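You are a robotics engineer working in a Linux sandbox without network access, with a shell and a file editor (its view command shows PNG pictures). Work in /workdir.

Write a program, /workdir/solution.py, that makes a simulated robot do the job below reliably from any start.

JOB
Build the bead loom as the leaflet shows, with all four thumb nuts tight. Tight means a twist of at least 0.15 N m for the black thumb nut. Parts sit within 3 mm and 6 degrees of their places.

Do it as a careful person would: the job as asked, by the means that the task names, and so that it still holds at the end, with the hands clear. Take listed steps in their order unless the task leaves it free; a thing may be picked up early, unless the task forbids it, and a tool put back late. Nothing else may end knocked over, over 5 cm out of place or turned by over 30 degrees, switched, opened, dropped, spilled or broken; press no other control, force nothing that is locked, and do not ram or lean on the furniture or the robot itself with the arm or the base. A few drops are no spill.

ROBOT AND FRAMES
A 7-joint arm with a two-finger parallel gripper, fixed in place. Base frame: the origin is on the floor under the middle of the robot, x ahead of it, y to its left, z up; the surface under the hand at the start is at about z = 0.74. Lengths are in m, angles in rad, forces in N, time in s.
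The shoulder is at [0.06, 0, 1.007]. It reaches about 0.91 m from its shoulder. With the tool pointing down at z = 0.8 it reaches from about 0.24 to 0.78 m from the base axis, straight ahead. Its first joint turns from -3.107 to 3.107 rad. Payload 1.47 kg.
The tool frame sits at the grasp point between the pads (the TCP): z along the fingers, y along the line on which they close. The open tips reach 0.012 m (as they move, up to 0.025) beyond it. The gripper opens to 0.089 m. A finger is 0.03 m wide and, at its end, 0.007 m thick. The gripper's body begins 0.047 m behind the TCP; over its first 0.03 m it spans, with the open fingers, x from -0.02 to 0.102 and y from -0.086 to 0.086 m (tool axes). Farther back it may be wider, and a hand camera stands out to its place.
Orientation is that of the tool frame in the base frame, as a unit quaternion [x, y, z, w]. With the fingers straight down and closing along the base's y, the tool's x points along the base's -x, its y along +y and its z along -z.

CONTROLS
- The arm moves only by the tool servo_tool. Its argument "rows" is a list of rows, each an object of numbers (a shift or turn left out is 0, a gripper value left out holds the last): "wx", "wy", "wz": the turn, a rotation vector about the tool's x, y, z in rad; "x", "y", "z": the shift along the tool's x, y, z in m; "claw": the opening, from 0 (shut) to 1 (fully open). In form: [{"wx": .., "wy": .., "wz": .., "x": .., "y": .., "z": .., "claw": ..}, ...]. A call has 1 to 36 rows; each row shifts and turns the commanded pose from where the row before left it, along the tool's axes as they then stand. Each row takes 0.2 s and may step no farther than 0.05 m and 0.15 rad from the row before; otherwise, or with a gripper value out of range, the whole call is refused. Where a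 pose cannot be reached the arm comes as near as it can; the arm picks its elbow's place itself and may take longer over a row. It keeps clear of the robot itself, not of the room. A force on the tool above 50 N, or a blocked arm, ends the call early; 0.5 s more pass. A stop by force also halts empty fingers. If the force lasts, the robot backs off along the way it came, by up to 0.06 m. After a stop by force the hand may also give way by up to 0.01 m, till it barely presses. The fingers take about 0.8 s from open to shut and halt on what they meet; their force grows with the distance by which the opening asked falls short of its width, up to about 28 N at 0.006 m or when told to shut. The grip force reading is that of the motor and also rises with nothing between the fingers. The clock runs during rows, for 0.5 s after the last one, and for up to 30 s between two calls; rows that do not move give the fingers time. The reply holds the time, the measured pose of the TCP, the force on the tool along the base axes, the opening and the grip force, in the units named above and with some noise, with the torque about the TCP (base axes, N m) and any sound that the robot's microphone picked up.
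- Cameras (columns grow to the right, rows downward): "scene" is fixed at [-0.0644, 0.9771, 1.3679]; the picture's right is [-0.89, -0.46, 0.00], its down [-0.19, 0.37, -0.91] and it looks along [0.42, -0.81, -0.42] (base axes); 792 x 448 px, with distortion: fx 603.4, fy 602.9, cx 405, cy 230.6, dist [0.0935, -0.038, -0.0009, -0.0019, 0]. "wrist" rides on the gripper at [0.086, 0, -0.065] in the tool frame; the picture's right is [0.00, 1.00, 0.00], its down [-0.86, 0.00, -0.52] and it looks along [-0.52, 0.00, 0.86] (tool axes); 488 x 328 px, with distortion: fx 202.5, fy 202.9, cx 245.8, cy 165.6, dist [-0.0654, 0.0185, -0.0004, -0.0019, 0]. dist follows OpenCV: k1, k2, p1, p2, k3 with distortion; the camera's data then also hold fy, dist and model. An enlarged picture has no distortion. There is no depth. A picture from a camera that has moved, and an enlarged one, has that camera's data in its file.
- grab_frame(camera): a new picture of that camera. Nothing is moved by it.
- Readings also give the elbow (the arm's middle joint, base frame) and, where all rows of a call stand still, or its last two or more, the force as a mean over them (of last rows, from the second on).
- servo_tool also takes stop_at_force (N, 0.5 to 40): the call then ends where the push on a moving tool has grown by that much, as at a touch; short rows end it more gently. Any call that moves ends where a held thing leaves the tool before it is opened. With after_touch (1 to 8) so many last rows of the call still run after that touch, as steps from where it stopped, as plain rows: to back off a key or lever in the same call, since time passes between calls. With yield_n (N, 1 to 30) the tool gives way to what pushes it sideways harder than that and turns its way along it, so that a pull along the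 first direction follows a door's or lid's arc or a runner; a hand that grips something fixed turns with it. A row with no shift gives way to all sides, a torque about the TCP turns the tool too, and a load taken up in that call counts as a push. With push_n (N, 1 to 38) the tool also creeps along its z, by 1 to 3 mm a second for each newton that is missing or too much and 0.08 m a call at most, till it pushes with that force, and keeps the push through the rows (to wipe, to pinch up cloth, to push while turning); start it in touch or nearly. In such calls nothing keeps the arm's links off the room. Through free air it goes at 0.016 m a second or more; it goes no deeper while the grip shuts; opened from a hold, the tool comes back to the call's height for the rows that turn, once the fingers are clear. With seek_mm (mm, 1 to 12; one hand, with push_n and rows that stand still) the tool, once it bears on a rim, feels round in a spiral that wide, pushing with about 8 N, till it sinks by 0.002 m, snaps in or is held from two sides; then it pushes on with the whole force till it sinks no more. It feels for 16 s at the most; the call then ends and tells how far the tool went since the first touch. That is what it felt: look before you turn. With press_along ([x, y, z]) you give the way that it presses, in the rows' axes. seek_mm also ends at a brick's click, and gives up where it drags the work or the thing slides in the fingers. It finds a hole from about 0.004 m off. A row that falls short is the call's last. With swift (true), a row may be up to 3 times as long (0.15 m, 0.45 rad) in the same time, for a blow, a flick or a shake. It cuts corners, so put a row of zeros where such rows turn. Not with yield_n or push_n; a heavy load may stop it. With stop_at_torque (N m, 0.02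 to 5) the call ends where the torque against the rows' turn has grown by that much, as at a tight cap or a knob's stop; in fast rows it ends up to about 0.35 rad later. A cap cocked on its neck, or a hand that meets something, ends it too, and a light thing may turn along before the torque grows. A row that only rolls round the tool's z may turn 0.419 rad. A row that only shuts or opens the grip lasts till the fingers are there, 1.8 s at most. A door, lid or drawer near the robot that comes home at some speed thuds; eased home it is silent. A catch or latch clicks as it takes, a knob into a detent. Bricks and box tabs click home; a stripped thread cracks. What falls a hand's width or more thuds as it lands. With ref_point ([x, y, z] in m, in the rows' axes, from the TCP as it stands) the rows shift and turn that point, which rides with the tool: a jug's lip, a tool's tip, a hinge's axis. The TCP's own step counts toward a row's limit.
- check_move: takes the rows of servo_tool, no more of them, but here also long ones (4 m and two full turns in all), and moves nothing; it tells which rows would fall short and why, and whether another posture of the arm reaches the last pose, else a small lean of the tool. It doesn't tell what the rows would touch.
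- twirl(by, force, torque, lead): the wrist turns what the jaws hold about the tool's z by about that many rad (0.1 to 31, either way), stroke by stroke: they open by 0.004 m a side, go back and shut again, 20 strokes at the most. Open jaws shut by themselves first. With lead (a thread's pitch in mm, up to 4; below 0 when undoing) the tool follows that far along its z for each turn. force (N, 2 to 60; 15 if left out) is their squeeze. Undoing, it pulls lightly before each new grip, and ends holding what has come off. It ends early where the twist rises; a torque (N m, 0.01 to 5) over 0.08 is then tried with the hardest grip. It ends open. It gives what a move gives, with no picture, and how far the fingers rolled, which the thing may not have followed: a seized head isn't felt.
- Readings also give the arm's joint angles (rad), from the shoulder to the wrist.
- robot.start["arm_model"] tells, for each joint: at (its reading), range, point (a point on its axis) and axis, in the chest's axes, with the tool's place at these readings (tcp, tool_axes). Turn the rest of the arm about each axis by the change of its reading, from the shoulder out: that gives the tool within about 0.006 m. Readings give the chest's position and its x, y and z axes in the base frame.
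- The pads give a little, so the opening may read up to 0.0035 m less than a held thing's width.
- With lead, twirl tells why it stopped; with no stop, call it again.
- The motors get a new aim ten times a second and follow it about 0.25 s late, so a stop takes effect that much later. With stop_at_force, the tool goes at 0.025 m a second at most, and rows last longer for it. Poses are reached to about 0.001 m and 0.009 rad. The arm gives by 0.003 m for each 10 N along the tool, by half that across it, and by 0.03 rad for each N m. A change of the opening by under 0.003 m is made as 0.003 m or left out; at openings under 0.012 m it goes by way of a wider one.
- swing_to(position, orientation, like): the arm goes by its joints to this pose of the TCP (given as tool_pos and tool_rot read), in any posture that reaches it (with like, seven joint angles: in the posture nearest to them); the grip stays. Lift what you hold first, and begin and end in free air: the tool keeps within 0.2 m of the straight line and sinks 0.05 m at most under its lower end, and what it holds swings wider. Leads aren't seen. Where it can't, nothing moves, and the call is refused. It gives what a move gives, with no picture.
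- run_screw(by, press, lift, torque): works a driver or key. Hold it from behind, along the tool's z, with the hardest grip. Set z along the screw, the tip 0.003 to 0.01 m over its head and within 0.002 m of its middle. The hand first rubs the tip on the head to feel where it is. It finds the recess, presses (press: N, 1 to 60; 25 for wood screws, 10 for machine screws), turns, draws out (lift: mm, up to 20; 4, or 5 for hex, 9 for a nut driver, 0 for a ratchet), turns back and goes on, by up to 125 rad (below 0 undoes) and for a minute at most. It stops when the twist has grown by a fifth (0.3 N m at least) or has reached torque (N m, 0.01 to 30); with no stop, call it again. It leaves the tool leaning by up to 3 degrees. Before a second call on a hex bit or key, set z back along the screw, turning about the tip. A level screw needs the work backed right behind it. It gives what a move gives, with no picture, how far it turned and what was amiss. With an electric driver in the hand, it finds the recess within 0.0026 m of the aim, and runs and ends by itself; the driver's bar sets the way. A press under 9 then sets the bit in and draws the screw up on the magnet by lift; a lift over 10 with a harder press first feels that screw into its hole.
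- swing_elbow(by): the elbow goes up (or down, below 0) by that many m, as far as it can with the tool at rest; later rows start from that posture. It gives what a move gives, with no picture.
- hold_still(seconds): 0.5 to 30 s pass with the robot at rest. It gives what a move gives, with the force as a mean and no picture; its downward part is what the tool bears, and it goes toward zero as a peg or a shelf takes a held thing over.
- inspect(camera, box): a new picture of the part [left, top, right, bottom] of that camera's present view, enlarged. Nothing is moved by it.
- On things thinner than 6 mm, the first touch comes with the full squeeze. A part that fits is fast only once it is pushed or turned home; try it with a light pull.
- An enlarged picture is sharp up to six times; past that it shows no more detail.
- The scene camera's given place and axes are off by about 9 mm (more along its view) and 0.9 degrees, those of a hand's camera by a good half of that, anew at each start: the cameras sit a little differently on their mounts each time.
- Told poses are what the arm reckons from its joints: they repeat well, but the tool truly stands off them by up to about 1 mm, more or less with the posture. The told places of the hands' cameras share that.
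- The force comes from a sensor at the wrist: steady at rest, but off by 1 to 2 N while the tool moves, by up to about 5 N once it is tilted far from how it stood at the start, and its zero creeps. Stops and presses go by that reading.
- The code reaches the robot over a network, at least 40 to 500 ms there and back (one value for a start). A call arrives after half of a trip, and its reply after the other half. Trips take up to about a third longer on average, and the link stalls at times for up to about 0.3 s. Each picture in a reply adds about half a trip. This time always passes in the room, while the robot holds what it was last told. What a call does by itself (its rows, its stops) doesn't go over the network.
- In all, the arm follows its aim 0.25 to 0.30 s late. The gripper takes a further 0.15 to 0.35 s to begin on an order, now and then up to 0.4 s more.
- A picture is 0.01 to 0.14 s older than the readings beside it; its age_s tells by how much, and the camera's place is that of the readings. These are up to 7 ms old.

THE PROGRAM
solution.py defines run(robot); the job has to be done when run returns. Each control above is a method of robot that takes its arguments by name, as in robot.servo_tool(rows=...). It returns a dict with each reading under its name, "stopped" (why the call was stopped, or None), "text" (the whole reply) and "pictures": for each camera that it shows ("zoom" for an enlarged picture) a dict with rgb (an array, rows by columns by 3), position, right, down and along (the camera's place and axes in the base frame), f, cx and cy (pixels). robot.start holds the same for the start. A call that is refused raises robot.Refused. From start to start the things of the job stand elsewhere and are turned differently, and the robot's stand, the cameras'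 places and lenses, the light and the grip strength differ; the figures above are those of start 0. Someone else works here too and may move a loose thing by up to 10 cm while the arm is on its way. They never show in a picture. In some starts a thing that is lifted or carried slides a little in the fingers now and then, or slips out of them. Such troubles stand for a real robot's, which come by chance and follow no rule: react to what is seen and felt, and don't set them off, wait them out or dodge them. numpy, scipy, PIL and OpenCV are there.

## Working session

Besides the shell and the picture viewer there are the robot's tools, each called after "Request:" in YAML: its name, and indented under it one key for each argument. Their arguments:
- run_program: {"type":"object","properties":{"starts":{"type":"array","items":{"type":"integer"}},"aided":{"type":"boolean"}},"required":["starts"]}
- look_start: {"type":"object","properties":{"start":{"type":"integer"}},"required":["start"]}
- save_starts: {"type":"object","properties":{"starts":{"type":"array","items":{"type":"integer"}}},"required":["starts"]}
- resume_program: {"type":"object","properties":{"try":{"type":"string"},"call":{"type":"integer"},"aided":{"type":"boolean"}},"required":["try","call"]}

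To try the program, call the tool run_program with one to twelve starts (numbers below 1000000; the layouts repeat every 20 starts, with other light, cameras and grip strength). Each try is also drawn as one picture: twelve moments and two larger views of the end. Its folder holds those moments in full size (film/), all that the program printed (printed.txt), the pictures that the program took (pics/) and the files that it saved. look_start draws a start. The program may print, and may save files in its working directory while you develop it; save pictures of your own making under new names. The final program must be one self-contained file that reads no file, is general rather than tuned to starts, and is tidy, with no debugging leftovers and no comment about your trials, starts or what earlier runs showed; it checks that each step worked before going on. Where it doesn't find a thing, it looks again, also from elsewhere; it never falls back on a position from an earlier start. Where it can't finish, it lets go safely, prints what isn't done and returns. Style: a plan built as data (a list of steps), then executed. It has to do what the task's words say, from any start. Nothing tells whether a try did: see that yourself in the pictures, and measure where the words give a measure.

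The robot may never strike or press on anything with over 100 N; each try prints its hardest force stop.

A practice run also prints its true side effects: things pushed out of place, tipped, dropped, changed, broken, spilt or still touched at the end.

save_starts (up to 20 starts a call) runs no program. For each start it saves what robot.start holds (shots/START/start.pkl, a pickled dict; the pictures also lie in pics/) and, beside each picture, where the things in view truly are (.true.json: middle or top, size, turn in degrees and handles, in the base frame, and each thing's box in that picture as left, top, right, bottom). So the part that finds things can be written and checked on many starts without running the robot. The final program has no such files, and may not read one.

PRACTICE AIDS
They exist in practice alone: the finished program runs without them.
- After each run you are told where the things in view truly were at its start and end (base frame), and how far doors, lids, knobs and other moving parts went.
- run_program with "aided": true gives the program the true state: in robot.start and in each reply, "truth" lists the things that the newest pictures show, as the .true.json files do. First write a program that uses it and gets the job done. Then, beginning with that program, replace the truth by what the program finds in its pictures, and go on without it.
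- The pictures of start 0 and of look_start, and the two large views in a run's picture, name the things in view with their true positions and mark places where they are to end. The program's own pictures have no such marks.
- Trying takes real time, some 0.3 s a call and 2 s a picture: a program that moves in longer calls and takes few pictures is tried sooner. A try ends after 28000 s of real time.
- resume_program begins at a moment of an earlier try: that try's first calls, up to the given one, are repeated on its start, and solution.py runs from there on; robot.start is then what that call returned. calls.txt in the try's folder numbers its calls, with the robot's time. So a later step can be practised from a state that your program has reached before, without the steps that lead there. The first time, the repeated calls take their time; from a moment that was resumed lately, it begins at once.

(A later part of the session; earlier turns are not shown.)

Request:
run_program:
  starts: [122,123,124,125,126,127,128,129,133,136,138,141]

```text
start 122: the program ran to its end; ended at 1654 s after 480 calls; force stops 0; side effects: none; picture: runs/020_start122/film.png
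truly, at the start (base frame, m): loom bed middle [0.53, 0.346, 0.773], turned 149.0 degrees; loom post middle [0.236, 0.58, 0.767], turned -45.0 degrees; loom post middle [0.285, 0.53, 0.767], turned 135.0 degrees; warp roller middle [0.287, 0.616, 0.755], turned -135.0 degrees; red warp comb middle [0.346, 0.654, 0.776], turned 45.0 degrees; reel pin middle [0.406, 0.593, 0.774], turned -45.0 degrees; red thread reel middle [0.356, 0.544, 0.76], turned -45.0 degrees; loom post middle [0.645, 0.12, 0.767], turned 121.0 degrees; loom post middle [0.776, 0.039, 0.767], turned -167.0 degrees; warp roller middle [0.734, 0.168, 0.755], turned -135.0 degrees; red warp comb middle [0.793, 0.206, 0.776], turned 45.0 degrees; reel pin middle [0.853, 0.147, 0.774], turned -45.0 degrees; white thread reel middle [0.804, 0.097, 0.76], turned -45.0 degrees; black thumb nut middle [0.195, 0.539, 0.753], turned -45.0 degrees; black thumb nut middle [0.244, 0.489, 0.753], turned -45.0 degrees; black thumb nut middle [0.734, 0.007, 0.753], turned 58.0 degrees
truly, at the end (base frame, m): loom bed middle [0.524, 0.345, 0.773], turned 148.0 degrees; loom post middle [0.383, 0.384, 0.774], turned 148.0 degrees; loom post middle [0.425, 0.453, 0.774], turned 148.0 degrees; warp roller middle [0.411, 0.416, 0.785], turned 148.0 degrees; red warp comb middle [0.443, 0.394, 0.777], turned 148.0 degrees; reel pin middle [0.528, 0.284, 0.773], turned -77.0 degrees; red thread reel middle [0.529, 0.284, 0.773], turned -62.0 degrees; loom post middle [0.666, 0.305, 0.774], turned -31.0 degrees; loom post middle [0.624, 0.238, 0.774], turned -31.0 degrees; warp roller middle [0.638, 0.275, 0.785], turned -32.0 degrees; red warp comb middle [0.605, 0.295, 0.777], turned 149.0 degrees; reel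 pin middle [0.468, 0.32, 0.774], turned -62.0 degrees; white thread reel middle [0.468, 0.32, 0.773], turned -2.0 degrees; black thumb nut middle [0.377, 0.388, 0.805], turned -73.0 degrees; black thumb nut middle [0.419, 0.456, 0.805], turned -79.0 degrees; black thumb nut middle [0.63, 0.234, 0.805], turned 103.0 degrees
The loom is built.

start 123: the program ran to its end; ended at 1840 s after 590 calls; force stops 0; side effects: none; picture: runs/020_start123/film.png
truly, at the start (base frame, m): loom bed middle [0.467, 0.462, 0.773], turned -42.0 degrees; loom post middle [0.158, 0.653, 0.767], turned -45.0 degrees; loom post middle [0.207, 0.603, 0.767], turned 135.0 degrees; warp roller middle [0.208, 0.689, 0.755], turned -135.0 degrees; red warp comb middle [0.267, 0.727, 0.776], turned 45.0 degrees; reel pin middle [0.327, 0.667, 0.774], turned -45.0 degrees; red thread reel middle [0.233, 0.547, 0.76], turned 11.0 degrees; loom post middle [0.6, 0.181, 0.767], turned 133.0 degrees; loom post middle [0.702, 0.128, 0.767], turned -150.0 degrees; warp roller middle [0.654, 0.231, 0.755], turned -123.0 degrees; red warp comb middle [0.704, 0.28, 0.776], turned 57.0 degrees; reel pin middle [0.775, 0.234, 0.774], turned -33.0 degrees; white thread reel middle [0.737, 0.175, 0.76], turned -33.0 degrees; black thumb nut middle [0.117, 0.612, 0.753], turned -45.0 degrees; black thumb nut middle [0.166, 0.562, 0.753], turned -45.0 degrees; black thumb nut middle [0.512, 0.204, 0.748], turned -73.0 degrees
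truly, at the end (base frame, m): loom bed middle [0.467, 0.464, 0.773], turned -43.0 degrees; loom post middle [0.39, 0.589, 0.774], turned 137.0 degrees; loom post middle [0.336, 0.53, 0.774], turned 137.0 degrees; warp roller middle [0.369, 0.555, 0.785], turned 137.0 degrees; red warp comb middle [0.397, 0.528, 0.777], turned -43.0 degrees; reel pin middle [0.475, 0.524, 0.773], turned -73.0 degrees; red thread reel middle [0.233, 0.547, 0.76], turned 11.0 degrees; loom post middle [0.544, 0.338, 0.774], turned -43.0 degrees; loom post middle [0.598, 0.398, 0.774], turned -43.0 degrees; warp roller middle [0.566, 0.373, 0.785], turned -43.0 degrees; red warp comb middle [0.537, 0.4, 0.777], turned 137.0 degrees; reel pin middle [0.734, 0.287, 0.749], turned 58.0 degrees; white thread reel middle [0.742, 0.177, 0.76], turned -32.0 degrees; black thumb nut middle [0.385, 0.593, 0.805], turned -47.0 degrees; black thumb nut middle [0.331, 0.534, 0.805], turned -66.0 degrees; black thumb nut middle [0.549, 0.334, 0.805], turned -87.0 degrees
Stopped: pin 2: too many tries
Not done: pin 2, red reel, white reel

start 124: the program ran to its end; ended at 1243 s after 262 calls; force stops 0; side effects: none; picture: runs/020_start124/film.png
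truly, at the start (base frame, m): loom bed middle [0.339, 0.351, 0.773], turned -94.0 degrees; loom post middle [0.077, 0.589, 0.767], turned -44.0 degrees; loom post middle [0.166, 0.642, 0.767], turned -27.0 degrees; warp roller middle [0.127, 0.626, 0.755], turned -134.0 degrees; red warp comb middle [0.185, 0.665, 0.776], turned 46.0 degrees; reel pin middle [0.247, 0.606, 0.774], turned -44.0 degrees; red thread reel middle [0.173, 0.514, 0.76], turned 133.0 degrees; loom post middle [0.547, 0.095, 0.767], turned -161.0 degrees; loom post middle [0.452, 0.118, 0.762], turned 64.0 degrees; warp roller middle [0.59, 0.158, 0.755], turned -131.0 degrees; red warp comb middle [0.647, 0.2, 0.776], turned 49.0 degrees; reel pin middle [0.711, 0.145, 0.774], turned -41.0 degrees; white thread reel middle [0.497, 0.057, 0.76], turned 178.0 degrees; black thumb nut middle [0.024, 0.56, 0.753], turned -65.0 degrees; black thumb nut middle [0.097, 0.495, 0.753], turned 71.0 degrees; black thumb nut middle [0.634, 0.027, 0.753], turned -84.0 degrees
truly, at the end (base frame, m): loom bed middle [0.337, 0.351, 0.773], turned -95.0 degrees; loom post middle [0.389, 0.489, 0.774], turned 85.0 degrees; loom post middle [0.309, 0.495, 0.774], turned 85.0 degrees; warp roller middle [0.35, 0.485, 0.785], turned 85.0 degrees; red warp comb middle [0.186, 0.666, 0.776], turned 46.0 degrees; reel pin middle [0.247, 0.607, 0.774], turned -44.0 degrees; red thread reel middle [0.173, 0.514, 0.76], turned 133.0 degrees; loom post middle [0.365, 0.208, 0.774], turned -95.0 degrees; loom post middle [0.286, 0.214, 0.774], turned -95.0 degrees; warp roller middle [0.327, 0.218, 0.785], turned -95.0 degrees; red warp comb middle [0.647, 0.201, 0.776], turned 49.0 degrees; reel pin middle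 [0.711, 0.145, 0.774], turned -41.0 degrees; white thread reel middle [0.497, 0.058, 0.76], turned 178.0 degrees; black thumb nut middle [0.39, 0.496, 0.805], turned -136.0 degrees; black thumb nut middle [0.31, 0.502, 0.805], turned -154.0 degrees; black thumb nut middle [0.365, 0.201, 0.805], turned 151.0 degrees
Stopped: the thumb nut cannot be found
Not done: comb 1, comb 2, pin 1, pin 2, red reel, white reel

start 125: the program ran to its end; ended at 1340 s after 392 calls; force stops 0; side effects: none; picture: runs/020_start125/film.png
truly, at the start (base frame, m): loom bed middle [0.548, 0.283, 0.773], turned -58.0 degrees; loom post middle [0.43, 0.47, 0.762], turned 71.0 degrees; loom post middle [0.278, 0.462, 0.767], turned 135.0 degrees; warp roller middle [0.279, 0.548, 0.755], turned -135.0 degrees; red warp comb middle [0.338, 0.585, 0.776], turned 45.0 degrees; reel pin middle [0.398, 0.525, 0.774], turned -45.0 degrees; red thread reel middle [0.286, 0.395, 0.76], turned 127.0 degrees; loom post middle [0.648, 0.049, 0.767], turned 42.0 degrees; loom post middle [0.732, -0.016, 0.767], turned 141.0 degrees; warp roller middle [0.724, 0.07, 0.755], turned -129.0 degrees; red warp comb middle [0.778, 0.114, 0.776], turned 51.0 degrees; reel pin middle [0.845, 0.061, 0.774], turned -39.0 degrees; white thread reel middle [0.801, 0.006, 0.76], turned -39.0 degrees; black thumb nut middle [0.223, 0.487, 0.753], turned 0.0 degrees; black thumb nut middle [0.237, 0.421, 0.753], turned -45.0 degrees; black thumb nut middle [0.641, -0.017, 0.753], turned -39.0 degrees
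truly, at the end (base frame, m): loom bed middle [0.546, 0.283, 0.773], turned -56.0 degrees; loom post middle [0.434, 0.378, 0.774], turned 124.0 degrees; loom post middle [0.5, 0.422, 0.774], turned 124.0 degrees; warp roller middle [0.471, 0.393, 0.785], turned 124.0 degrees; red warp comb middle [0.493, 0.362, 0.777], turned -56.0 degrees; reel pin middle [0.568, 0.34, 0.773], turned -70.0 degrees; red thread reel middle [0.568, 0.339, 0.773], turned 42.0 degrees; loom post middle [0.592, 0.144, 0.774], turned -56.0 degrees; loom post middle [0.658, 0.189, 0.774], turned -56.0 degrees; warp roller middle [0.622, 0.173, 0.785], turned -56.0 degrees; red warp comb middle [0.599, 0.204, 0.777], turned 124.0 degrees; reel pin middle [0.607, 0.282, 0.773], turned -69.0 degrees; white thread reel middle [0.606, 0.281, 0.773], turned -18.0 degrees; black thumb nut middle [0.496, 0.428, 0.805], turned -43.0 degrees; black thumb nut middle [0.43, 0.383, 0.805], turned -74.0 degrees; black thumb nut middle [0.596, 0.138, 0.805], turned -41.0 degrees
The loom is built.

start 126: the program ran to its end; ended at 1393 s after 380 calls; force stops 0; side effects: none; picture: runs/020_start126/film.png
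truly, at the start (base frame, m): loom bed middle [0.385, 0.304, 0.773], turned 96.0 degrees; loom post middle [0.12, 0.55, 0.767], turned -48.0 degrees; loom post middle [0.167, 0.498, 0.767], turned 132.0 degrees; warp roller middle [0.173, 0.583, 0.755], turned -138.0 degrees; red warp comb middle [0.234, 0.618, 0.776], turned 42.0 degrees; reel pin middle [0.291, 0.554, 0.774], turned -48.0 degrees; red thread reel middle [0.238, 0.508, 0.76], turned -48.0 degrees; loom post middle [0.562, 0.098, 0.767], turned 134.0 degrees; loom post middle [0.612, 0.039, 0.767], turned 122.0 degrees; warp roller middle [0.632, 0.122, 0.755], turned -148.0 degrees; red warp comb middle [0.699, 0.146, 0.776], turned 32.0 degrees; reel pin middle [0.744, 0.074, 0.774], turned -58.0 degrees; white thread reel middle [0.664, 0.039, 0.76], turned -40.0 degrees; black thumb nut middle [0.077, 0.512, 0.753], turned -48.0 degrees; black thumb nut middle [0.124, 0.459, 0.753], turned -48.0 degrees; black thumb nut middle [0.535, 0.041, 0.753], turned 13.0 degrees
truly, at the end (base frame, m): loom bed middle [0.385, 0.295, 0.773], turned 96.0 degrees; loom post middle [0.33, 0.43, 0.774], turned 96.0 degrees; loom post middle [0.41, 0.439, 0.774], turned 96.0 degrees; warp roller middle [0.372, 0.428, 0.785], turned 96.0 degrees; red warp comb middle [0.375, 0.389, 0.777], turned -84.0 degrees; reel pin middle [0.339, 0.255, 0.773], turned -70.0 degrees; red thread reel middle [0.339, 0.254, 0.773], turned -102.0 degrees; loom post middle [0.44, 0.159, 0.774], turned -84.0 degrees; loom post middle [0.361, 0.15, 0.774], turned -84.0 degrees; warp roller middle [0.399, 0.162, 0.785], turned -84.0 degrees; red warp comb middle [0.395, 0.201, 0.777], turned 96.0 degrees; reel pin middle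 [0.332, 0.324, 0.773], turned -4.0 degrees; white thread reel middle [0.332, 0.325, 0.773], turned 11.0 degrees; black thumb nut middle [0.33, 0.438, 0.805], turned -62.0 degrees; black thumb nut middle [0.409, 0.446, 0.805], turned -50.0 degrees; black thumb nut middle [0.441, 0.152, 0.805], turned -5.0 degrees
The loom is built.

start 127: the program ran to its end; ended at 1411 s after 374 calls; force stops 0; side effects: none; picture: runs/020_start127/film.png
truly, at the start (base frame, m): loom bed middle [0.475, 0.21, 0.773], turned -145.0 degrees; loom post middle [0.215, 0.462, 0.767], turned 56.0 degrees; loom post middle [0.243, 0.426, 0.767], turned 135.0 degrees; warp roller middle [0.244, 0.512, 0.755], turned -135.0 degrees; red warp comb middle [0.303, 0.55, 0.776], turned 45.0 degrees; reel pin middle [0.363, 0.49, 0.774], turned -45.0 degrees; red thread reel middle [0.387, 0.41, 0.755], turned 133.0 degrees; loom post middle [0.569, 0.054, 0.762], turned -138.0 degrees; loom post middle [0.768, -0.02, 0.767], turned -124.0 degrees; warp roller middle [0.689, 0.037, 0.755], turned -136.0 degrees; red warp comb middle [0.748, 0.075, 0.776], turned 44.0 degrees; reel pin middle [0.808, 0.014, 0.774], turned -46.0 degrees; white thread reel middle [0.694, -0.116, 0.76], turned 33.0 degrees; black thumb nut middle [0.16, 0.472, 0.753], turned -47.0 degrees; black thumb nut middle [0.202, 0.385, 0.753], turned -45.0 degrees; black thumb nut middle [0.596, -0.039, 0.753], turned -46.0 degrees
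truly, at the end (base frame, m): loom bed middle [0.473, 0.211, 0.773], turned -145.0 degrees; loom post middle [0.381, 0.097, 0.774], turned -145.0 degrees; loom post middle [0.335, 0.163, 0.774], turned -145.0 degrees; warp roller middle [0.365, 0.133, 0.785], turned 35.0 degrees; red warp comb middle [0.395, 0.156, 0.777], turned -145.0 degrees; reel pin middle [0.473, 0.15, 0.773], turned -84.0 degrees; red thread reel middle [0.531, 0.189, 0.773], turned 43.0 degrees; loom post middle [0.566, 0.325, 0.774], turned 35.0 degrees; loom post middle [0.612, 0.26, 0.774], turned 35.0 degrees; warp roller middle [0.583, 0.288, 0.785], turned -145.0 degrees; red warp comb middle [0.551, 0.265, 0.777], turned 35.0 degrees; reel pin middle [0.53, 0.19, 0.773], turned -25.0 degrees; white thread reel middle [0.473, 0.15, 0.773], turned 96.0 degrees; black thumb nut middle [0.375, 0.093, 0.805], turned -147.0 degrees; black thumb nut middle [0.329, 0.159, 0.805], turned -99.0 degrees; black thumb nut middle [0.571, 0.329, 0.805], turned -27.0 degrees
The loom is built.

start 128: the program ran to its end; ended at 1652 s after 469 calls; force stops 0; side effects: none; picture: runs/020_start128/film.png
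truly, at the start (base frame, m): loom bed middle [0.498, 0.255, 0.773], turned -118.0 degrees; loom post middle [0.182, 0.541, 0.767], turned -84.0 degrees; loom post middle [0.233, 0.513, 0.767], turned 132.0 degrees; warp roller middle [0.238, 0.599, 0.755], turned -138.0 degrees; red warp comb middle [0.298, 0.634, 0.776], turned 42.0 degrees; reel pin middle [0.356, 0.572, 0.774], turned -48.0 degrees; red thread reel middle [0.363, 0.374, 0.755], turned 143.0 degrees; loom post middle [0.671, 0.213, 0.762], turned -131.0 degrees; loom post middle [0.605, 0.027, 0.767], turned -59.0 degrees; warp roller middle [0.693, 0.108, 0.755], turned -137.0 degrees; red warp comb middle [0.753, 0.144, 0.776], turned 43.0 degrees; reel pin middle [0.811, 0.082, 0.774], turned -47.0 degrees; white thread reel middle [0.789, 0.045, 0.76], turned -134.0 degrees; black thumb nut middle [0.419, 0.504, 0.748], turned -168.0 degrees; black thumb nut middle [0.19, 0.474, 0.753], turned -48.0 degrees; black thumb nut middle [0.699, -0.053, 0.753], turned 55.0 degrees
truly, at the end (base frame, m): loom bed middle [0.479, 0.211, 0.773], turned -123.0 degrees; loom post middle [0.436, 0.071, 0.774], turned -123.0 degrees; loom post middle [0.369, 0.114, 0.774], turned -123.0 degrees; warp roller middle [0.408, 0.098, 0.785], turned 57.0 degrees; red warp comb middle [0.428, 0.131, 0.777], turned -123.0 degrees; reel pin middle [0.502, 0.154, 0.773], turned -78.0 degrees; red thread reel middle [0.541, 0.214, 0.773], turned 126.0 degrees; loom post middle [0.523, 0.351, 0.774], turned 57.0 degrees; loom post middle [0.59, 0.307, 0.774], turned 57.0 degrees; warp roller middle [0.553, 0.323, 0.785], turned -123.0 degrees; red warp comb middle [0.532, 0.29, 0.777], turned 57.0 degrees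; reel pin middle [0.54, 0.214, 0.773], turned -3.0 degrees; white thread reel middle [0.502, 0.155, 0.773], turned -107.0 degrees; black thumb nut middle [0.527, 0.357, 0.805], turned -164.0 degrees; black thumb nut middle [0.432, 0.065, 0.805], turned -76.0 degrees; black thumb nut middle [0.365, 0.109, 0.805], turned 141.0 degrees
The loom is built.

start 129: the program ran to its end; ended at 1404 s after 384 calls; force stops 0; side effects: none; picture: runs/020_start129/film.png
truly, at the start (base frame, m): loom bed middle [0.452, 0.39, 0.773], turned -45.0 degrees; loom post middle [0.172, 0.639, 0.767], turned -139.0 degrees; loom post middle [0.243, 0.568, 0.767], turned 135.0 degrees; warp roller middle [0.244, 0.654, 0.755], turned -135.0 degrees; red warp comb middle [0.303, 0.692, 0.776], turned 45.0 degrees; reel pin middle [0.363, 0.631, 0.774], turned -45.0 degrees; red thread reel middle [0.299, 0.576, 0.76], turned 148.0 degrees; loom post middle [0.574, 0.202, 0.762], turned 167.0 degrees; loom post middle [0.692, 0.018, 0.767], turned 163.0 degrees; warp roller middle [0.704, 0.176, 0.755], turned -136.0 degrees; red warp comb middle [0.764, 0.212, 0.776], turned 44.0 degrees; reel pin middle [0.823, 0.151, 0.774], turned -46.0 degrees; white thread reel middle [0.744, 0.058, 0.76], turned -78.0 degrees; black thumb nut middle [0.152, 0.576, 0.753], turned -45.0 degrees; black thumb nut middle [0.237, 0.486, 0.753], turned 128.0 degrees; black thumb nut middle [0.491, 0.194, 0.748], turned 5.0 degrees
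truly, at the end (base frame, m): loom bed middle [0.451, 0.389, 0.773], turned -46.0 degrees; loom post middle [0.382, 0.518, 0.774], turned 134.0 degrees; loom post middle [0.324, 0.462, 0.774], turned 134.0 degrees; warp roller middle [0.358, 0.484, 0.785], turned 134.0 degrees; red warp comb middle [0.385, 0.457, 0.777], turned -45.0 degrees; reel pin middle [0.463, 0.448, 0.773], turned -61.0 degrees; red thread reel middle [0.462, 0.449, 0.773], turned 101.0 degrees; loom post middle [0.521, 0.26, 0.774], turned -46.0 degrees; loom post middle [0.578, 0.316, 0.774], turned -46.0 degrees; warp roller middle [0.544, 0.293, 0.785], turned -46.0 degrees; red warp comb middle [0.518, 0.321, 0.777], turned 134.0 degrees; reel pin middle [0.512, 0.398, 0.773], turned -91.0 degrees; white thread reel middle [0.511, 0.398, 0.773], turned 13.0 degrees; black thumb nut middle [0.377, 0.523, 0.805], turned -79.0 degrees; black thumb nut middle [0.319, 0.467, 0.805], turned 66.0 degrees; black thumb nut middle [0.526, 0.255, 0.805], turned -9.0 degrees
The loom is built.

start 133: the program ran to its end; ended at 1370 s after 423 calls; force stops 0; side effects: none; picture: runs/020_start133/film.png
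truly, at the start (base frame, m): loom bed middle [0.555, 0.381, 0.773], turned -37.0 degrees; loom post middle [0.326, 0.405, 0.762], turned -64.0 degrees; loom post middle [0.275, 0.544, 0.767], turned 135.0 degrees; warp roller middle [0.275, 0.63, 0.755], turned -135.0 degrees; red warp comb middle [0.334, 0.668, 0.776], turned 45.0 degrees; reel pin middle [0.394, 0.608, 0.774], turned -45.0 degrees; red thread reel middle [0.311, 0.504, 0.76], turned 18.0 degrees; loom post middle [0.662, 0.084, 0.767], turned -175.0 degrees; loom post middle [0.693, 0.047, 0.767], turned -11.0 degrees; warp roller middle [0.722, 0.16, 0.755], turned -135.0 degrees; red warp comb middle [0.782, 0.197, 0.776], turned 45.0 degrees; reel pin middle [0.841, 0.137, 0.774], turned -45.0 degrees; white thread reel middle [0.81, 0.074, 0.76], turned 139.0 degrees; black thumb nut middle [0.184, 0.552, 0.753], turned -45.0 degrees; black thumb nut middle [0.234, 0.502, 0.753], turned -45.0 degrees; black thumb nut middle [0.548, 0.147, 0.748], turned -134.0 degrees
truly, at the end (base frame, m): loom bed middle [0.557, 0.383, 0.773], turned -37.0 degrees; loom post middle [0.419, 0.435, 0.774], turned 143.0 degrees; loom post middle [0.467, 0.5, 0.774], turned 144.0 degrees; warp roller middle [0.449, 0.462, 0.785], turned 144.0 degrees; red warp comb middle [0.481, 0.44, 0.777], turned -36.0 degrees; reel pin middle [0.558, 0.444, 0.773], turned -67.0 degrees; red thread reel middle [0.558, 0.444, 0.773], turned 16.0 degrees; loom post middle [0.646, 0.267, 0.774], turned -37.0 degrees; loom post middle [0.694, 0.331, 0.774], turned -37.0 degrees; warp roller middle [0.663, 0.303, 0.785], turned -37.0 degrees; red warp comb middle [0.633, 0.327, 0.777], turned 143.0 degrees; reel pin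 middle [0.614, 0.403, 0.773], turned -52.0 degrees; white thread reel middle [0.614, 0.403, 0.773], turned 178.0 degrees; black thumb nut middle [0.462, 0.504, 0.805], turned -84.0 degrees; black thumb nut middle [0.414, 0.439, 0.805], turned -171.0 degrees; black thumb nut middle [0.652, 0.263, 0.805], turned -154.0 degrees
The loom is built.

start 136: the program ran to its end; ended at 1356 s after 374 calls; force stops 0; side effects: none; picture: runs/020_start136/film.png
truly, at the start (base frame, m): loom bed middle [0.511, -0.176, 0.773], turned -99.0 degrees; loom post middle [0.37, 0.004, 0.762], turned 155.0 degrees; loom post middle [0.533, 0.029, 0.762], turned 170.0 degrees; warp roller middle [0.477, 0.202, 0.755], turned 179.0 degrees; red warp comb middle [0.546, 0.186, 0.776], turned -1.0 degrees; reel pin middle [0.545, 0.101, 0.774], turned -91.0 degrees; red thread reel middle [0.475, 0.102, 0.76], turned -91.0 degrees; loom post middle [0.418, -0.44, 0.767], turned -91.0 degrees; loom post middle [0.488, -0.565, 0.767], turned 169.0 degrees; warp roller middle [0.48, -0.451, 0.755], turned 179.0 degrees; red warp comb middle [0.548, -0.468, 0.776], turned -1.0 degrees; reel pin middle [0.546, -0.553, 0.774], turned -91.0 degrees; white thread reel middle [0.436, -0.573, 0.76], turned 125.0 degrees; black thumb nut middle [0.38, 0.211, 0.753], turned 165.0 degrees; black thumb nut middle [0.371, 0.155, 0.753], turned -81.0 degrees; black thumb nut middle [0.372, -0.492, 0.753], turned -70.0 degrees
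truly, at the end (base frame, m): loom bed middle [0.506, -0.173, 0.773], turned -98.0 degrees; loom post middle [0.565, -0.039, 0.774], turned 82.0 degrees; loom post middle [0.486, -0.028, 0.774], turned 82.0 degrees; warp roller middle [0.526, -0.041, 0.785], turned 82.0 degrees; red warp comb middle [0.52, -0.079, 0.777], turned -97.0 degrees; reel pin middle [0.56, -0.145, 0.773], turned -124.0 degrees; red thread reel middle [0.56, -0.145, 0.773], turned -113.0 degrees; loom post middle [0.448, -0.308, 0.774], turned -98.0 degrees; loom post middle [0.526, -0.318, 0.774], turned -98.0 degrees; warp roller middle [0.489, -0.306, 0.785], turned -98.0 degrees; red warp comb middle [0.494, -0.267, 0.777], turned 82.0 degrees; reel pin middle [0.551, -0.214, 0.773], turned -68.0 degrees; white thread reel middle [0.551, -0.215, 0.773], turned 162.0 degrees; black thumb nut middle [0.566, -0.032, 0.805], turned 112.0 degrees; black thumb nut middle [0.487, -0.021, 0.805], turned -140.0 degrees; black thumb nut middle [0.447, -0.314, 0.805], turned -66.0 degrees
The loom is built.

start 138: the program ran to its end; ended at 1489 s after 395 calls; force stops 0; side effects: none; picture: runs/020_start138/film.png
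truly, at the start (base frame, m): loom bed middle [0.455, 0.43, 0.773], turned -41.0 degrees; loom post middle [0.108, 0.631, 0.767], turned 18.0 degrees; loom post middle [0.172, 0.568, 0.767], turned 135.0 degrees; warp roller middle [0.173, 0.654, 0.755], turned -135.0 degrees; red warp comb middle [0.232, 0.692, 0.776], turned 45.0 degrees; reel pin middle [0.292, 0.631, 0.774], turned -45.0 degrees; red thread reel middle [0.23, 0.592, 0.76], turned 143.0 degrees; loom post middle [0.516, 0.207, 0.763], turned -151.0 degrees; loom post middle [0.571, 0.066, 0.767], turned -95.0 degrees; warp roller middle [0.635, 0.194, 0.755], turned -140.0 degrees; red warp comb middle [0.697, 0.226, 0.776], turned 40.0 degrees; reel pin middle [0.751, 0.161, 0.774], turned -50.0 degrees; white thread reel middle [0.698, 0.116, 0.76], turned -50.0 degrees; black thumb nut middle [0.081, 0.576, 0.753], turned -45.0 degrees; black thumb nut middle [0.152, 0.511, 0.753], turned 22.0 degrees; black thumb nut middle [0.537, 0.125, 0.753], turned -50.0 degrees
truly, at the end (base frame, m): loom bed middle [0.459, 0.425, 0.773], turned -43.0 degrees; loom post middle [0.383, 0.551, 0.774], turned 136.0 degrees; loom post middle [0.329, 0.493, 0.774], turned 137.0 degrees; warp roller middle [0.361, 0.518, 0.785], turned 137.0 degrees; red warp comb middle [0.39, 0.491, 0.777], turned -43.0 degrees; reel pin middle [0.467, 0.486, 0.773], turned -74.0 degrees; red thread reel middle [0.467, 0.486, 0.773], turned 114.0 degrees; loom post middle [0.534, 0.3, 0.774], turned -43.0 degrees; loom post middle [0.589, 0.358, 0.774], turned -43.0 degrees; warp roller middle [0.556, 0.334, 0.785], turned -43.0 degrees; red warp comb middle [0.528, 0.36, 0.777], turned 136.0 degrees; reel pin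 middle [0.518, 0.438, 0.773], turned -13.0 degrees; white thread reel middle [0.518, 0.438, 0.773], turned -33.0 degrees; black thumb nut middle [0.378, 0.556, 0.805], turned -82.0 degrees; black thumb nut middle [0.324, 0.498, 0.805], turned -11.0 degrees; black thumb nut middle [0.594, 0.353, 0.805], turned -51.0 degrees
The loom is built.

start 141: the program ran to its end; ended at 1286 s after 372 calls; force stops 0; side effects: none; picture: runs/020_start141/film.png
truly, at the start (base frame, m): loom bed middle [0.42, 0.319, 0.773], turned -38.0 degrees; loom post middle [0.11, 0.576, 0.767], turned -30.0 degrees; loom post middle [0.172, 0.497, 0.767], turned 135.0 degrees; warp roller middle [0.173, 0.583, 0.755], turned -135.0 degrees; red warp comb middle [0.232, 0.621, 0.776], turned 45.0 degrees; reel pin middle [0.292, 0.561, 0.774], turned -45.0 degrees; red thread reel middle [0.243, 0.511, 0.76], turned -45.0 degrees; loom post middle [0.571, 0.071, 0.767], turned -38.0 degrees; loom post middle [0.681, -0.002, 0.767], turned -107.0 degrees; warp roller middle [0.617, 0.113, 0.755], turned -128.0 degrees; red warp comb middle [0.671, 0.157, 0.776], turned 52.0 degrees; reel pin middle [0.738, 0.105, 0.774], turned -38.0 degrees; white thread reel middle [0.694, 0.066, 0.76], turned -80.0 degrees; black thumb nut middle [0.081, 0.537, 0.753], turned -165.0 degrees; black thumb nut middle [0.131, 0.456, 0.753], turned -45.0 degrees; black thumb nut middle [0.569, -0.017, 0.753], turned -8.0 degrees
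truly, at the end (base frame, m): loom bed middle [0.418, 0.312, 0.773], turned -41.0 degrees; loom post middle [0.338, 0.435, 0.774], turned 140.0 degrees; loom post middle [0.285, 0.374, 0.774], turned 140.0 degrees; warp roller middle [0.318, 0.4, 0.785], turned 139.0 degrees; red warp comb middle [0.347, 0.375, 0.777], turned -40.0 degrees; reel pin middle [0.424, 0.373, 0.773], turned -71.0 degrees; red thread reel middle [0.423, 0.373, 0.773], turned -86.0 degrees; loom post middle [0.5, 0.19, 0.774], turned -41.0 degrees; loom post middle [0.552, 0.251, 0.774], turned -41.0 degrees; warp roller middle [0.52, 0.225, 0.785], turned -41.0 degrees; red warp comb middle [0.49, 0.251, 0.777], turned 139.0 degrees; reel pin middle [0.477, 0.327, 0.773], turned -11.0 degrees; white thread reel middle [0.477, 0.327, 0.773], turned -46.0 degrees; black thumb nut middle [0.332, 0.439, 0.805], turned 91.0 degrees; black thumb nut middle [0.28, 0.378, 0.805], turned -67.0 degrees; black thumb nut middle [0.557, 0.246, 0.805], turned -58.0 degrees
The loom is built.
```

```bash
cd /workdir; grep -E "MISHAP|STOP|doubts|tug|tangled|no viewpoint" runs/020_start*/log.txt | cut -c1-190 | head -70
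```

```text
runs/020_start122/log.txt:067   STOP stopped in row 8: the held thing left the tool; the commanded pose is now the measured one [0.36 0.64 0.89] [ 1.12  1.03  0.04  0.69 -0.04  1.41 -1.21] 0
runs/020_start122/log.txt:067   MISHAP the comb is not in the fingers [0.35 0.65 0.86] 1184.2
runs/020_start122/log.txt:149 review doubts comb 2
runs/020_start123/log.txt:019   STOP stopped in row 2: the held thing left the tool; the commanded pose is now the measured one [0.39 0.59 0.85] [ 1.3   0.87 -0.41  1.15  0.33  1.18  1.65] 0
runs/020_start123/log.txt:019   MISHAP the post is not in the fingers [0.39 0.59 0.84] 128.6
runs/020_start123/log.txt:081   STOP stopped in row 5: the held thing left the tool; the commanded pose is now the measured one [0.71 0.31 0.88] [ 0.54  0.84 -0.16  1.1   0.13  1.03  0.02] 0
runs/020_start123/log.txt:081   MISHAP the pin is not in the fingers [0.72 0.31 0.86] 1221.5
runs/020_start123/log.txt:087   tug [-0.02  0.01  0.  ] True [ 0.41  0.73  0.78  0.   -0.25  1.  ]
runs/020_start123/log.txt:087   tugged [-13.88   9.41   1.02]
runs/020_start123/log.txt:087   STOP the arm fell short [0.71 0.3  0.85] [ 0.44  0.8  -0.01  1.29  0.01  0.81  1.03] 0.0 [0.7, -0.9, -1.1]
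runs/020_start123/log.txt:087   MISHAP the arm fell short [0.71 0.3  0.85] 1262.1
runs/020_start123/log.txt:090   tug [-0.02  0.01  0.  ] True [ 0.42  0.72  0.78  0.   -0.25  1.  ]
runs/020_start123/log.txt:090   tugged [-14.07   8.97   1.98]
runs/020_start123/log.txt:090   STOP the arm fell short [0.7  0.31 0.85] [ 0.46  0.78 -0.02  1.33  0.01  0.79  1.02] 0.0 [0.8, -1.4, -1.1]
runs/020_start123/log.txt:090   MISHAP the arm fell short [0.7  0.31 0.85] 1292.1
runs/020_start123/log.txt:093   tug [ 0.02 -0.    0.  ] True [ 0.44  0.71  0.78  0.   -0.25  1.  ]
runs/020_start123/log.txt:093   tugged [18.98 -2.52 -5.25]
runs/020_start123/log.txt:099   tug [-0.01  0.02  0.  ] True [ 0.45  0.72  0.78  0.   -0.   -2.17]
runs/020_start123/log.txt:099   tugged [-9.18 15.51 -6.45]
runs/020_start123/log.txt:105   tug [ 0.01 -0.01  0.  ] False [ 0.5   0.7   0.77  0.   -0.   -2.14]
runs/020_start123/log.txt:105   tugged [ 13.24 -10.7    1.36]
runs/020_start123/log.txt:111   tug None None None
runs/020_start123/log.txt:117   tug [ 0.02 -0.    0.  ] True [ 0.42  0.73  0.78  0.   -0.25  0.98]
runs/020_start123/log.txt:117   tugged [18.24 -3.61 -0.82]
runs/020_start123/log.txt:123   tug [ 0.02 -0.    0.  ] True [ 0.42  0.72  0.78 -0.   -0.25  1.  ]
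runs/020_start123/log.txt:123   tugged [18.76 -3.31 -1.01]
runs/020_start123/log.txt:129   tug None None None
runs/020_start123/log.txt:135   tug None None None
runs/020_start123/log.txt:141   tug None None None
runs/020_start123/log.txt:147   tug None None None
runs/020_start123/log.txt:153   tug None None None
runs/020_start123/log.txt:159   tug None None None
runs/020_start123/log.txt:165   tug None None None
runs/020_start123/log.txt:171   tug None None None
runs/020_start123/log.txt:177   tug None None None
runs/020_start123/log.txt:183   tug None None None
runs/020_start123/log.txt:189   tug None None None
runs/020_start124/log.txt:061   STOP the arm fell short [0.36 0.2  0.83] [-0.83 -0.64  1.42  2.55  0.85  0.9   3.04] 0.032 [0.6, 1.0, -0.1]
runs/020_start124/log.txt:061   MISHAP the arm fell short [0.36 0.2  0.83] 1221.6
runs/020_start124/log.txt:061   STOP the arm fell short [0.36 0.2  0.83] [-0.81 -0.62  1.4   2.55  0.82  0.9   3.06] 0.04 [0.4, 0.8, -0.1]
runs/020_start124/log.txt:061   tangled [-0.81 -0.62  1.4   2.55  0.82  0.9   3.06]
runs/020_start125/log.txt:121 review doubts comb 2
runs/020_start128/log.txt:033   MISHAP the post does not go into its place None 393.1
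runs/020_start128/log.txt:055   MISHAP the thumb nut is not in the fingers [0.42 0.5  0.75] 561.2
runs/020_start129/log.txt:121 review doubts comb 2
runs/020_start133/log.txt:044   MISHAP the thumb nut may not be seated [0.41 0.44 0.81] 339.1
runs/020_start133/log.txt:130 review doubts white reel
runs/020_start138/log.txt:047   MISHAP the thumb nut is not in the fingers [0.08 0.58 0.75] 560.2
```

```bash
cd /workdir && head -40 runs/020_start124/log.txt | cut -c1-200; echo ...; awk '/== thumb nut 4/{f=1} f' runs/020_start124/log.txt | cut -c1-200 | head -60
```

```text
000 sketch [0.55 0.56 0.64 0.69]
000 calibrated 0.879
000 tray 0.768 0.018 0.464
000 tray 0.736 0.023 0.617
000   adopt thumb nut 0.76 [ 97.52 495.84 752.  ] up [-0. -0.  1.] red 0.0
000   adopt thumb nut 0.675 [ 23.92 560.47 752.  ] up [-0. -0.  1.] red 0.0
000   adopt post 0.669 [ 77.78 589.43 766.62] up [-0. -0.  1.] red 0.0
000   adopt reel 0.662 [497.26  57.77 758.96] up [-0.  0.  1.] red 0.211
000   adopt reel 0.658 [173.44 514.09 758.88] up [-0.  0.  1.] red 0.56
000   adopt post 0.656 [548.15  95.08 766.49] up [0. 0. 1.] red 0.0
000   adopt thumb nut 0.648 [558.5   29.01 751.84] up [ 0. -0.  1.] red 0.0
000   adopt post 0.643 [452.46 118.3  761.5 ] up [-0. -0.  1.] red 0.0
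000   adopt thumb nut 0.629 [635.1   27.43 751.85] up [-0. -0.  1.] red 0.0
000   adopt roller 0.618 [127.54 626.5  754.49] up [-1. -0. -0.] red 0.0
000   adopt roller 0.582 [591.56 158.51 754.37] up [-1. -0.  0.] red 0.0
000   adopt post 0.51 [166.35 642.56 766.71] up [-0. -0.  1.] red 0.0
000   adopt pin 0.474 [247.1  606.89 773.4 ] up [-0. -0.  1.] red 0.0
000   adopt comb 0.408 [647.75 200.47 774.86] up [-0.  0.  1.] red 0.0
000   adopt comb 0.406 [185.88 666.15 774.92] up [0. 0. 1.] red 0.0
000   adopt pin 0.301 [711.87 145.21 773.28] up [0. 0. 1.] red 0.0
011   red 0.211 0.159
011   red 0.56 0.711
== post 1 92.5
011   move True rest 0 0 cost 0.9 0.5 1.0 width 0.034 0.048 0.042
011   seen 0.56 [ 0.36 -0.01 -0.04] polar [-0.    0.    0.31] joints [ 1.34  0.76  0.1   1.33 -0.08  1.05  0.35]
012   grip 34.3 error [ 0.53  0.58 -0.32] [0.1, 0.0, 0.2]
012   held 0.92 best 0.92 [-1.12  0.03  0.42] [0.1  0.13 0.25]
012    bed 0.87 [ 0.18 -0.25 -0.05] [-0.02 -0.01 -0.05]
013   held 0.97 best 0.97 [-0.7  -0.23  0.27] [0.1  0.27 0.19]
013    bed 0.89 [0.02 0.04 0.01] [-0.03 -0.    0.03]
014   above [ 0.16 -0.15 -0.52]
014   way in 59.3 None [0.0, -0.3, -0.1]
014   bear 4.0 4.5 [0.0, 0.0, -0.1] True
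014   bear 8.0 -0.5 [-0.5, -0.5, 1.2] True
014    bed 0.82 [-0.25 -0.04  0.28] [-0.02 -0.08  0.06]
014   seated 0.84 free 0.84 [ 0.36 -0.18  0.46]
== post 2 131.4
016   move True rest 0 0 cost 0.6 0.1 1.3 width 0.034 0.048 0.042
016   seen 0.72 [-0.26 -0.96 -0.08] polar [-0.    0.    0.72] joints [ 1.45  0.55  0.11  1.68 -0.07  0.92  0.77]
017   grip 34.0 error [ 0.14 -0.05  0.36] [0.1, 0.2, 0.0]
...
== thumb nut 4 958.8
058   move True rest 0 0 cost 1.6 0.2 0.1 width 0.024 0.038 0.032
058   seen 0.63 [0.06 0.19 0.03] polar [ 0.   -0.    0.58] joints [ 0.24  0.47 -0.21  1.8   0.13  0.88  0.5 ]
059   grip 24.3 error [ 0.13 -0.16 -0.2 ] [0.8, 0.6, -0.1]
059   held 0.82 best 0.82 [-0.28  0.33 -0.73] [ 0.05 -0.25  0.  ]
059    bed 0.92 [-0.14  0.12 -0.08] [ 0.02  0.05 -0.07]
060   held 0.84 best 0.84 [ 0.42 -0.11 -0.06] [ 0.05  0.02 -0.  ]
060    bed 0.97 [ 0.24  0.35 -0.16] [-0.    0.    0.02]
061   above [-0.44  0.03 -0.27]
061   way in 15.0 None [1.0, 0.3, -0.4]
061   bear 4.0 6.2 [1.4, 0.4, 0.0] True
061   regrip [ 0.34  0.08 -0.37]
061   twirl from [ 0.5  -0.1   0.08  2.59  0.02  0.66 -0.11]
061   twirl -3.0  1060.1  -0.1] | mean force: [1.02, 0.65, 0.01] | moment: [-0.11, 0.21, 0.0] | opening: 0.0375 | finger_force: 0.0 | joint angles: [0.164, -0.113, 0.421, 2.599, 0.086, 0.646, 2.623] |
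061   twirl -6.3  1123.2 0.0] | mean force: [0.49, 0.87, 0.01] | moment: [-0.1, 0.09, -0.01] | opening: 0.0373 | finger_force: 0.0 | joint angles: [0.12, -0.119, 0.471, 2.62, 0.087, 0.616, 2.628] | el
061   twirl -6.6 the arm has no room for the strokes 1153.3 .14, 0.07, -0.02] | opening: 0.0243 | finger_force: 27.9 | joint angles: [-0.843, -0.658, 1.443, 2.546, 0.878, 0.908, 3.019] | elbow: [-0.01
061   twirl -6.5 the arm has no room for the strokes 1175.5 -0.15, 0.11, -0.02] | opening: 0.0243 | finger_force: 28.3 | joint angles: [-0.843, -0.658, 1.443, 2.546, 0.878, 0.908, 3.021] | elbow: [-0.
061   twirl -6.4 the arm has no room for the strokes 1197.1 -0.18, 0.08, -0.01] | opening: 0.0243 | finger_force: 27.9 | joint angles: [-0.843, -0.658, 1.443, 2.546, 0.878, 0.908, 3.021] | elbow: [-0.
061   twirl -6.3 the arm has no room for the strokes 1218.7 [-0.17, 0.06, -0.02] | opening: 0.0243 | finger_force: 28.2 | joint angles: [-0.841, -0.66, 1.443, 2.546, 0.878, 0.909, 3.023] | elbow: [-0.
061   STOP the arm fell short [0.36 0.2  0.83] [-0.83 -0.64  1.42  2.55  0.85  0.9   3.04] 0.032 [0.6, 1.0, -0.1]
061   MISHAP the arm fell short [0.36 0.2  0.83] 1221.6
061   STOP the arm fell short [0.36 0.2  0.83] [-0.81 -0.62  1.4   2.55  0.82  0.9   3.06] 0.04 [0.4, 0.8, -0.1]
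061   tangled [-0.81 -0.62  1.4   2.55  0.82  0.9   3.06]
061   relocate 0.94 [-1.08 -0.46 -0.15] [ 0.02 -0.01 -0.22]
064 END 1243.0 ['comb 1', 'comb 2', 'pin 1', 'pin 2', 'red reel', 'white reel']
```

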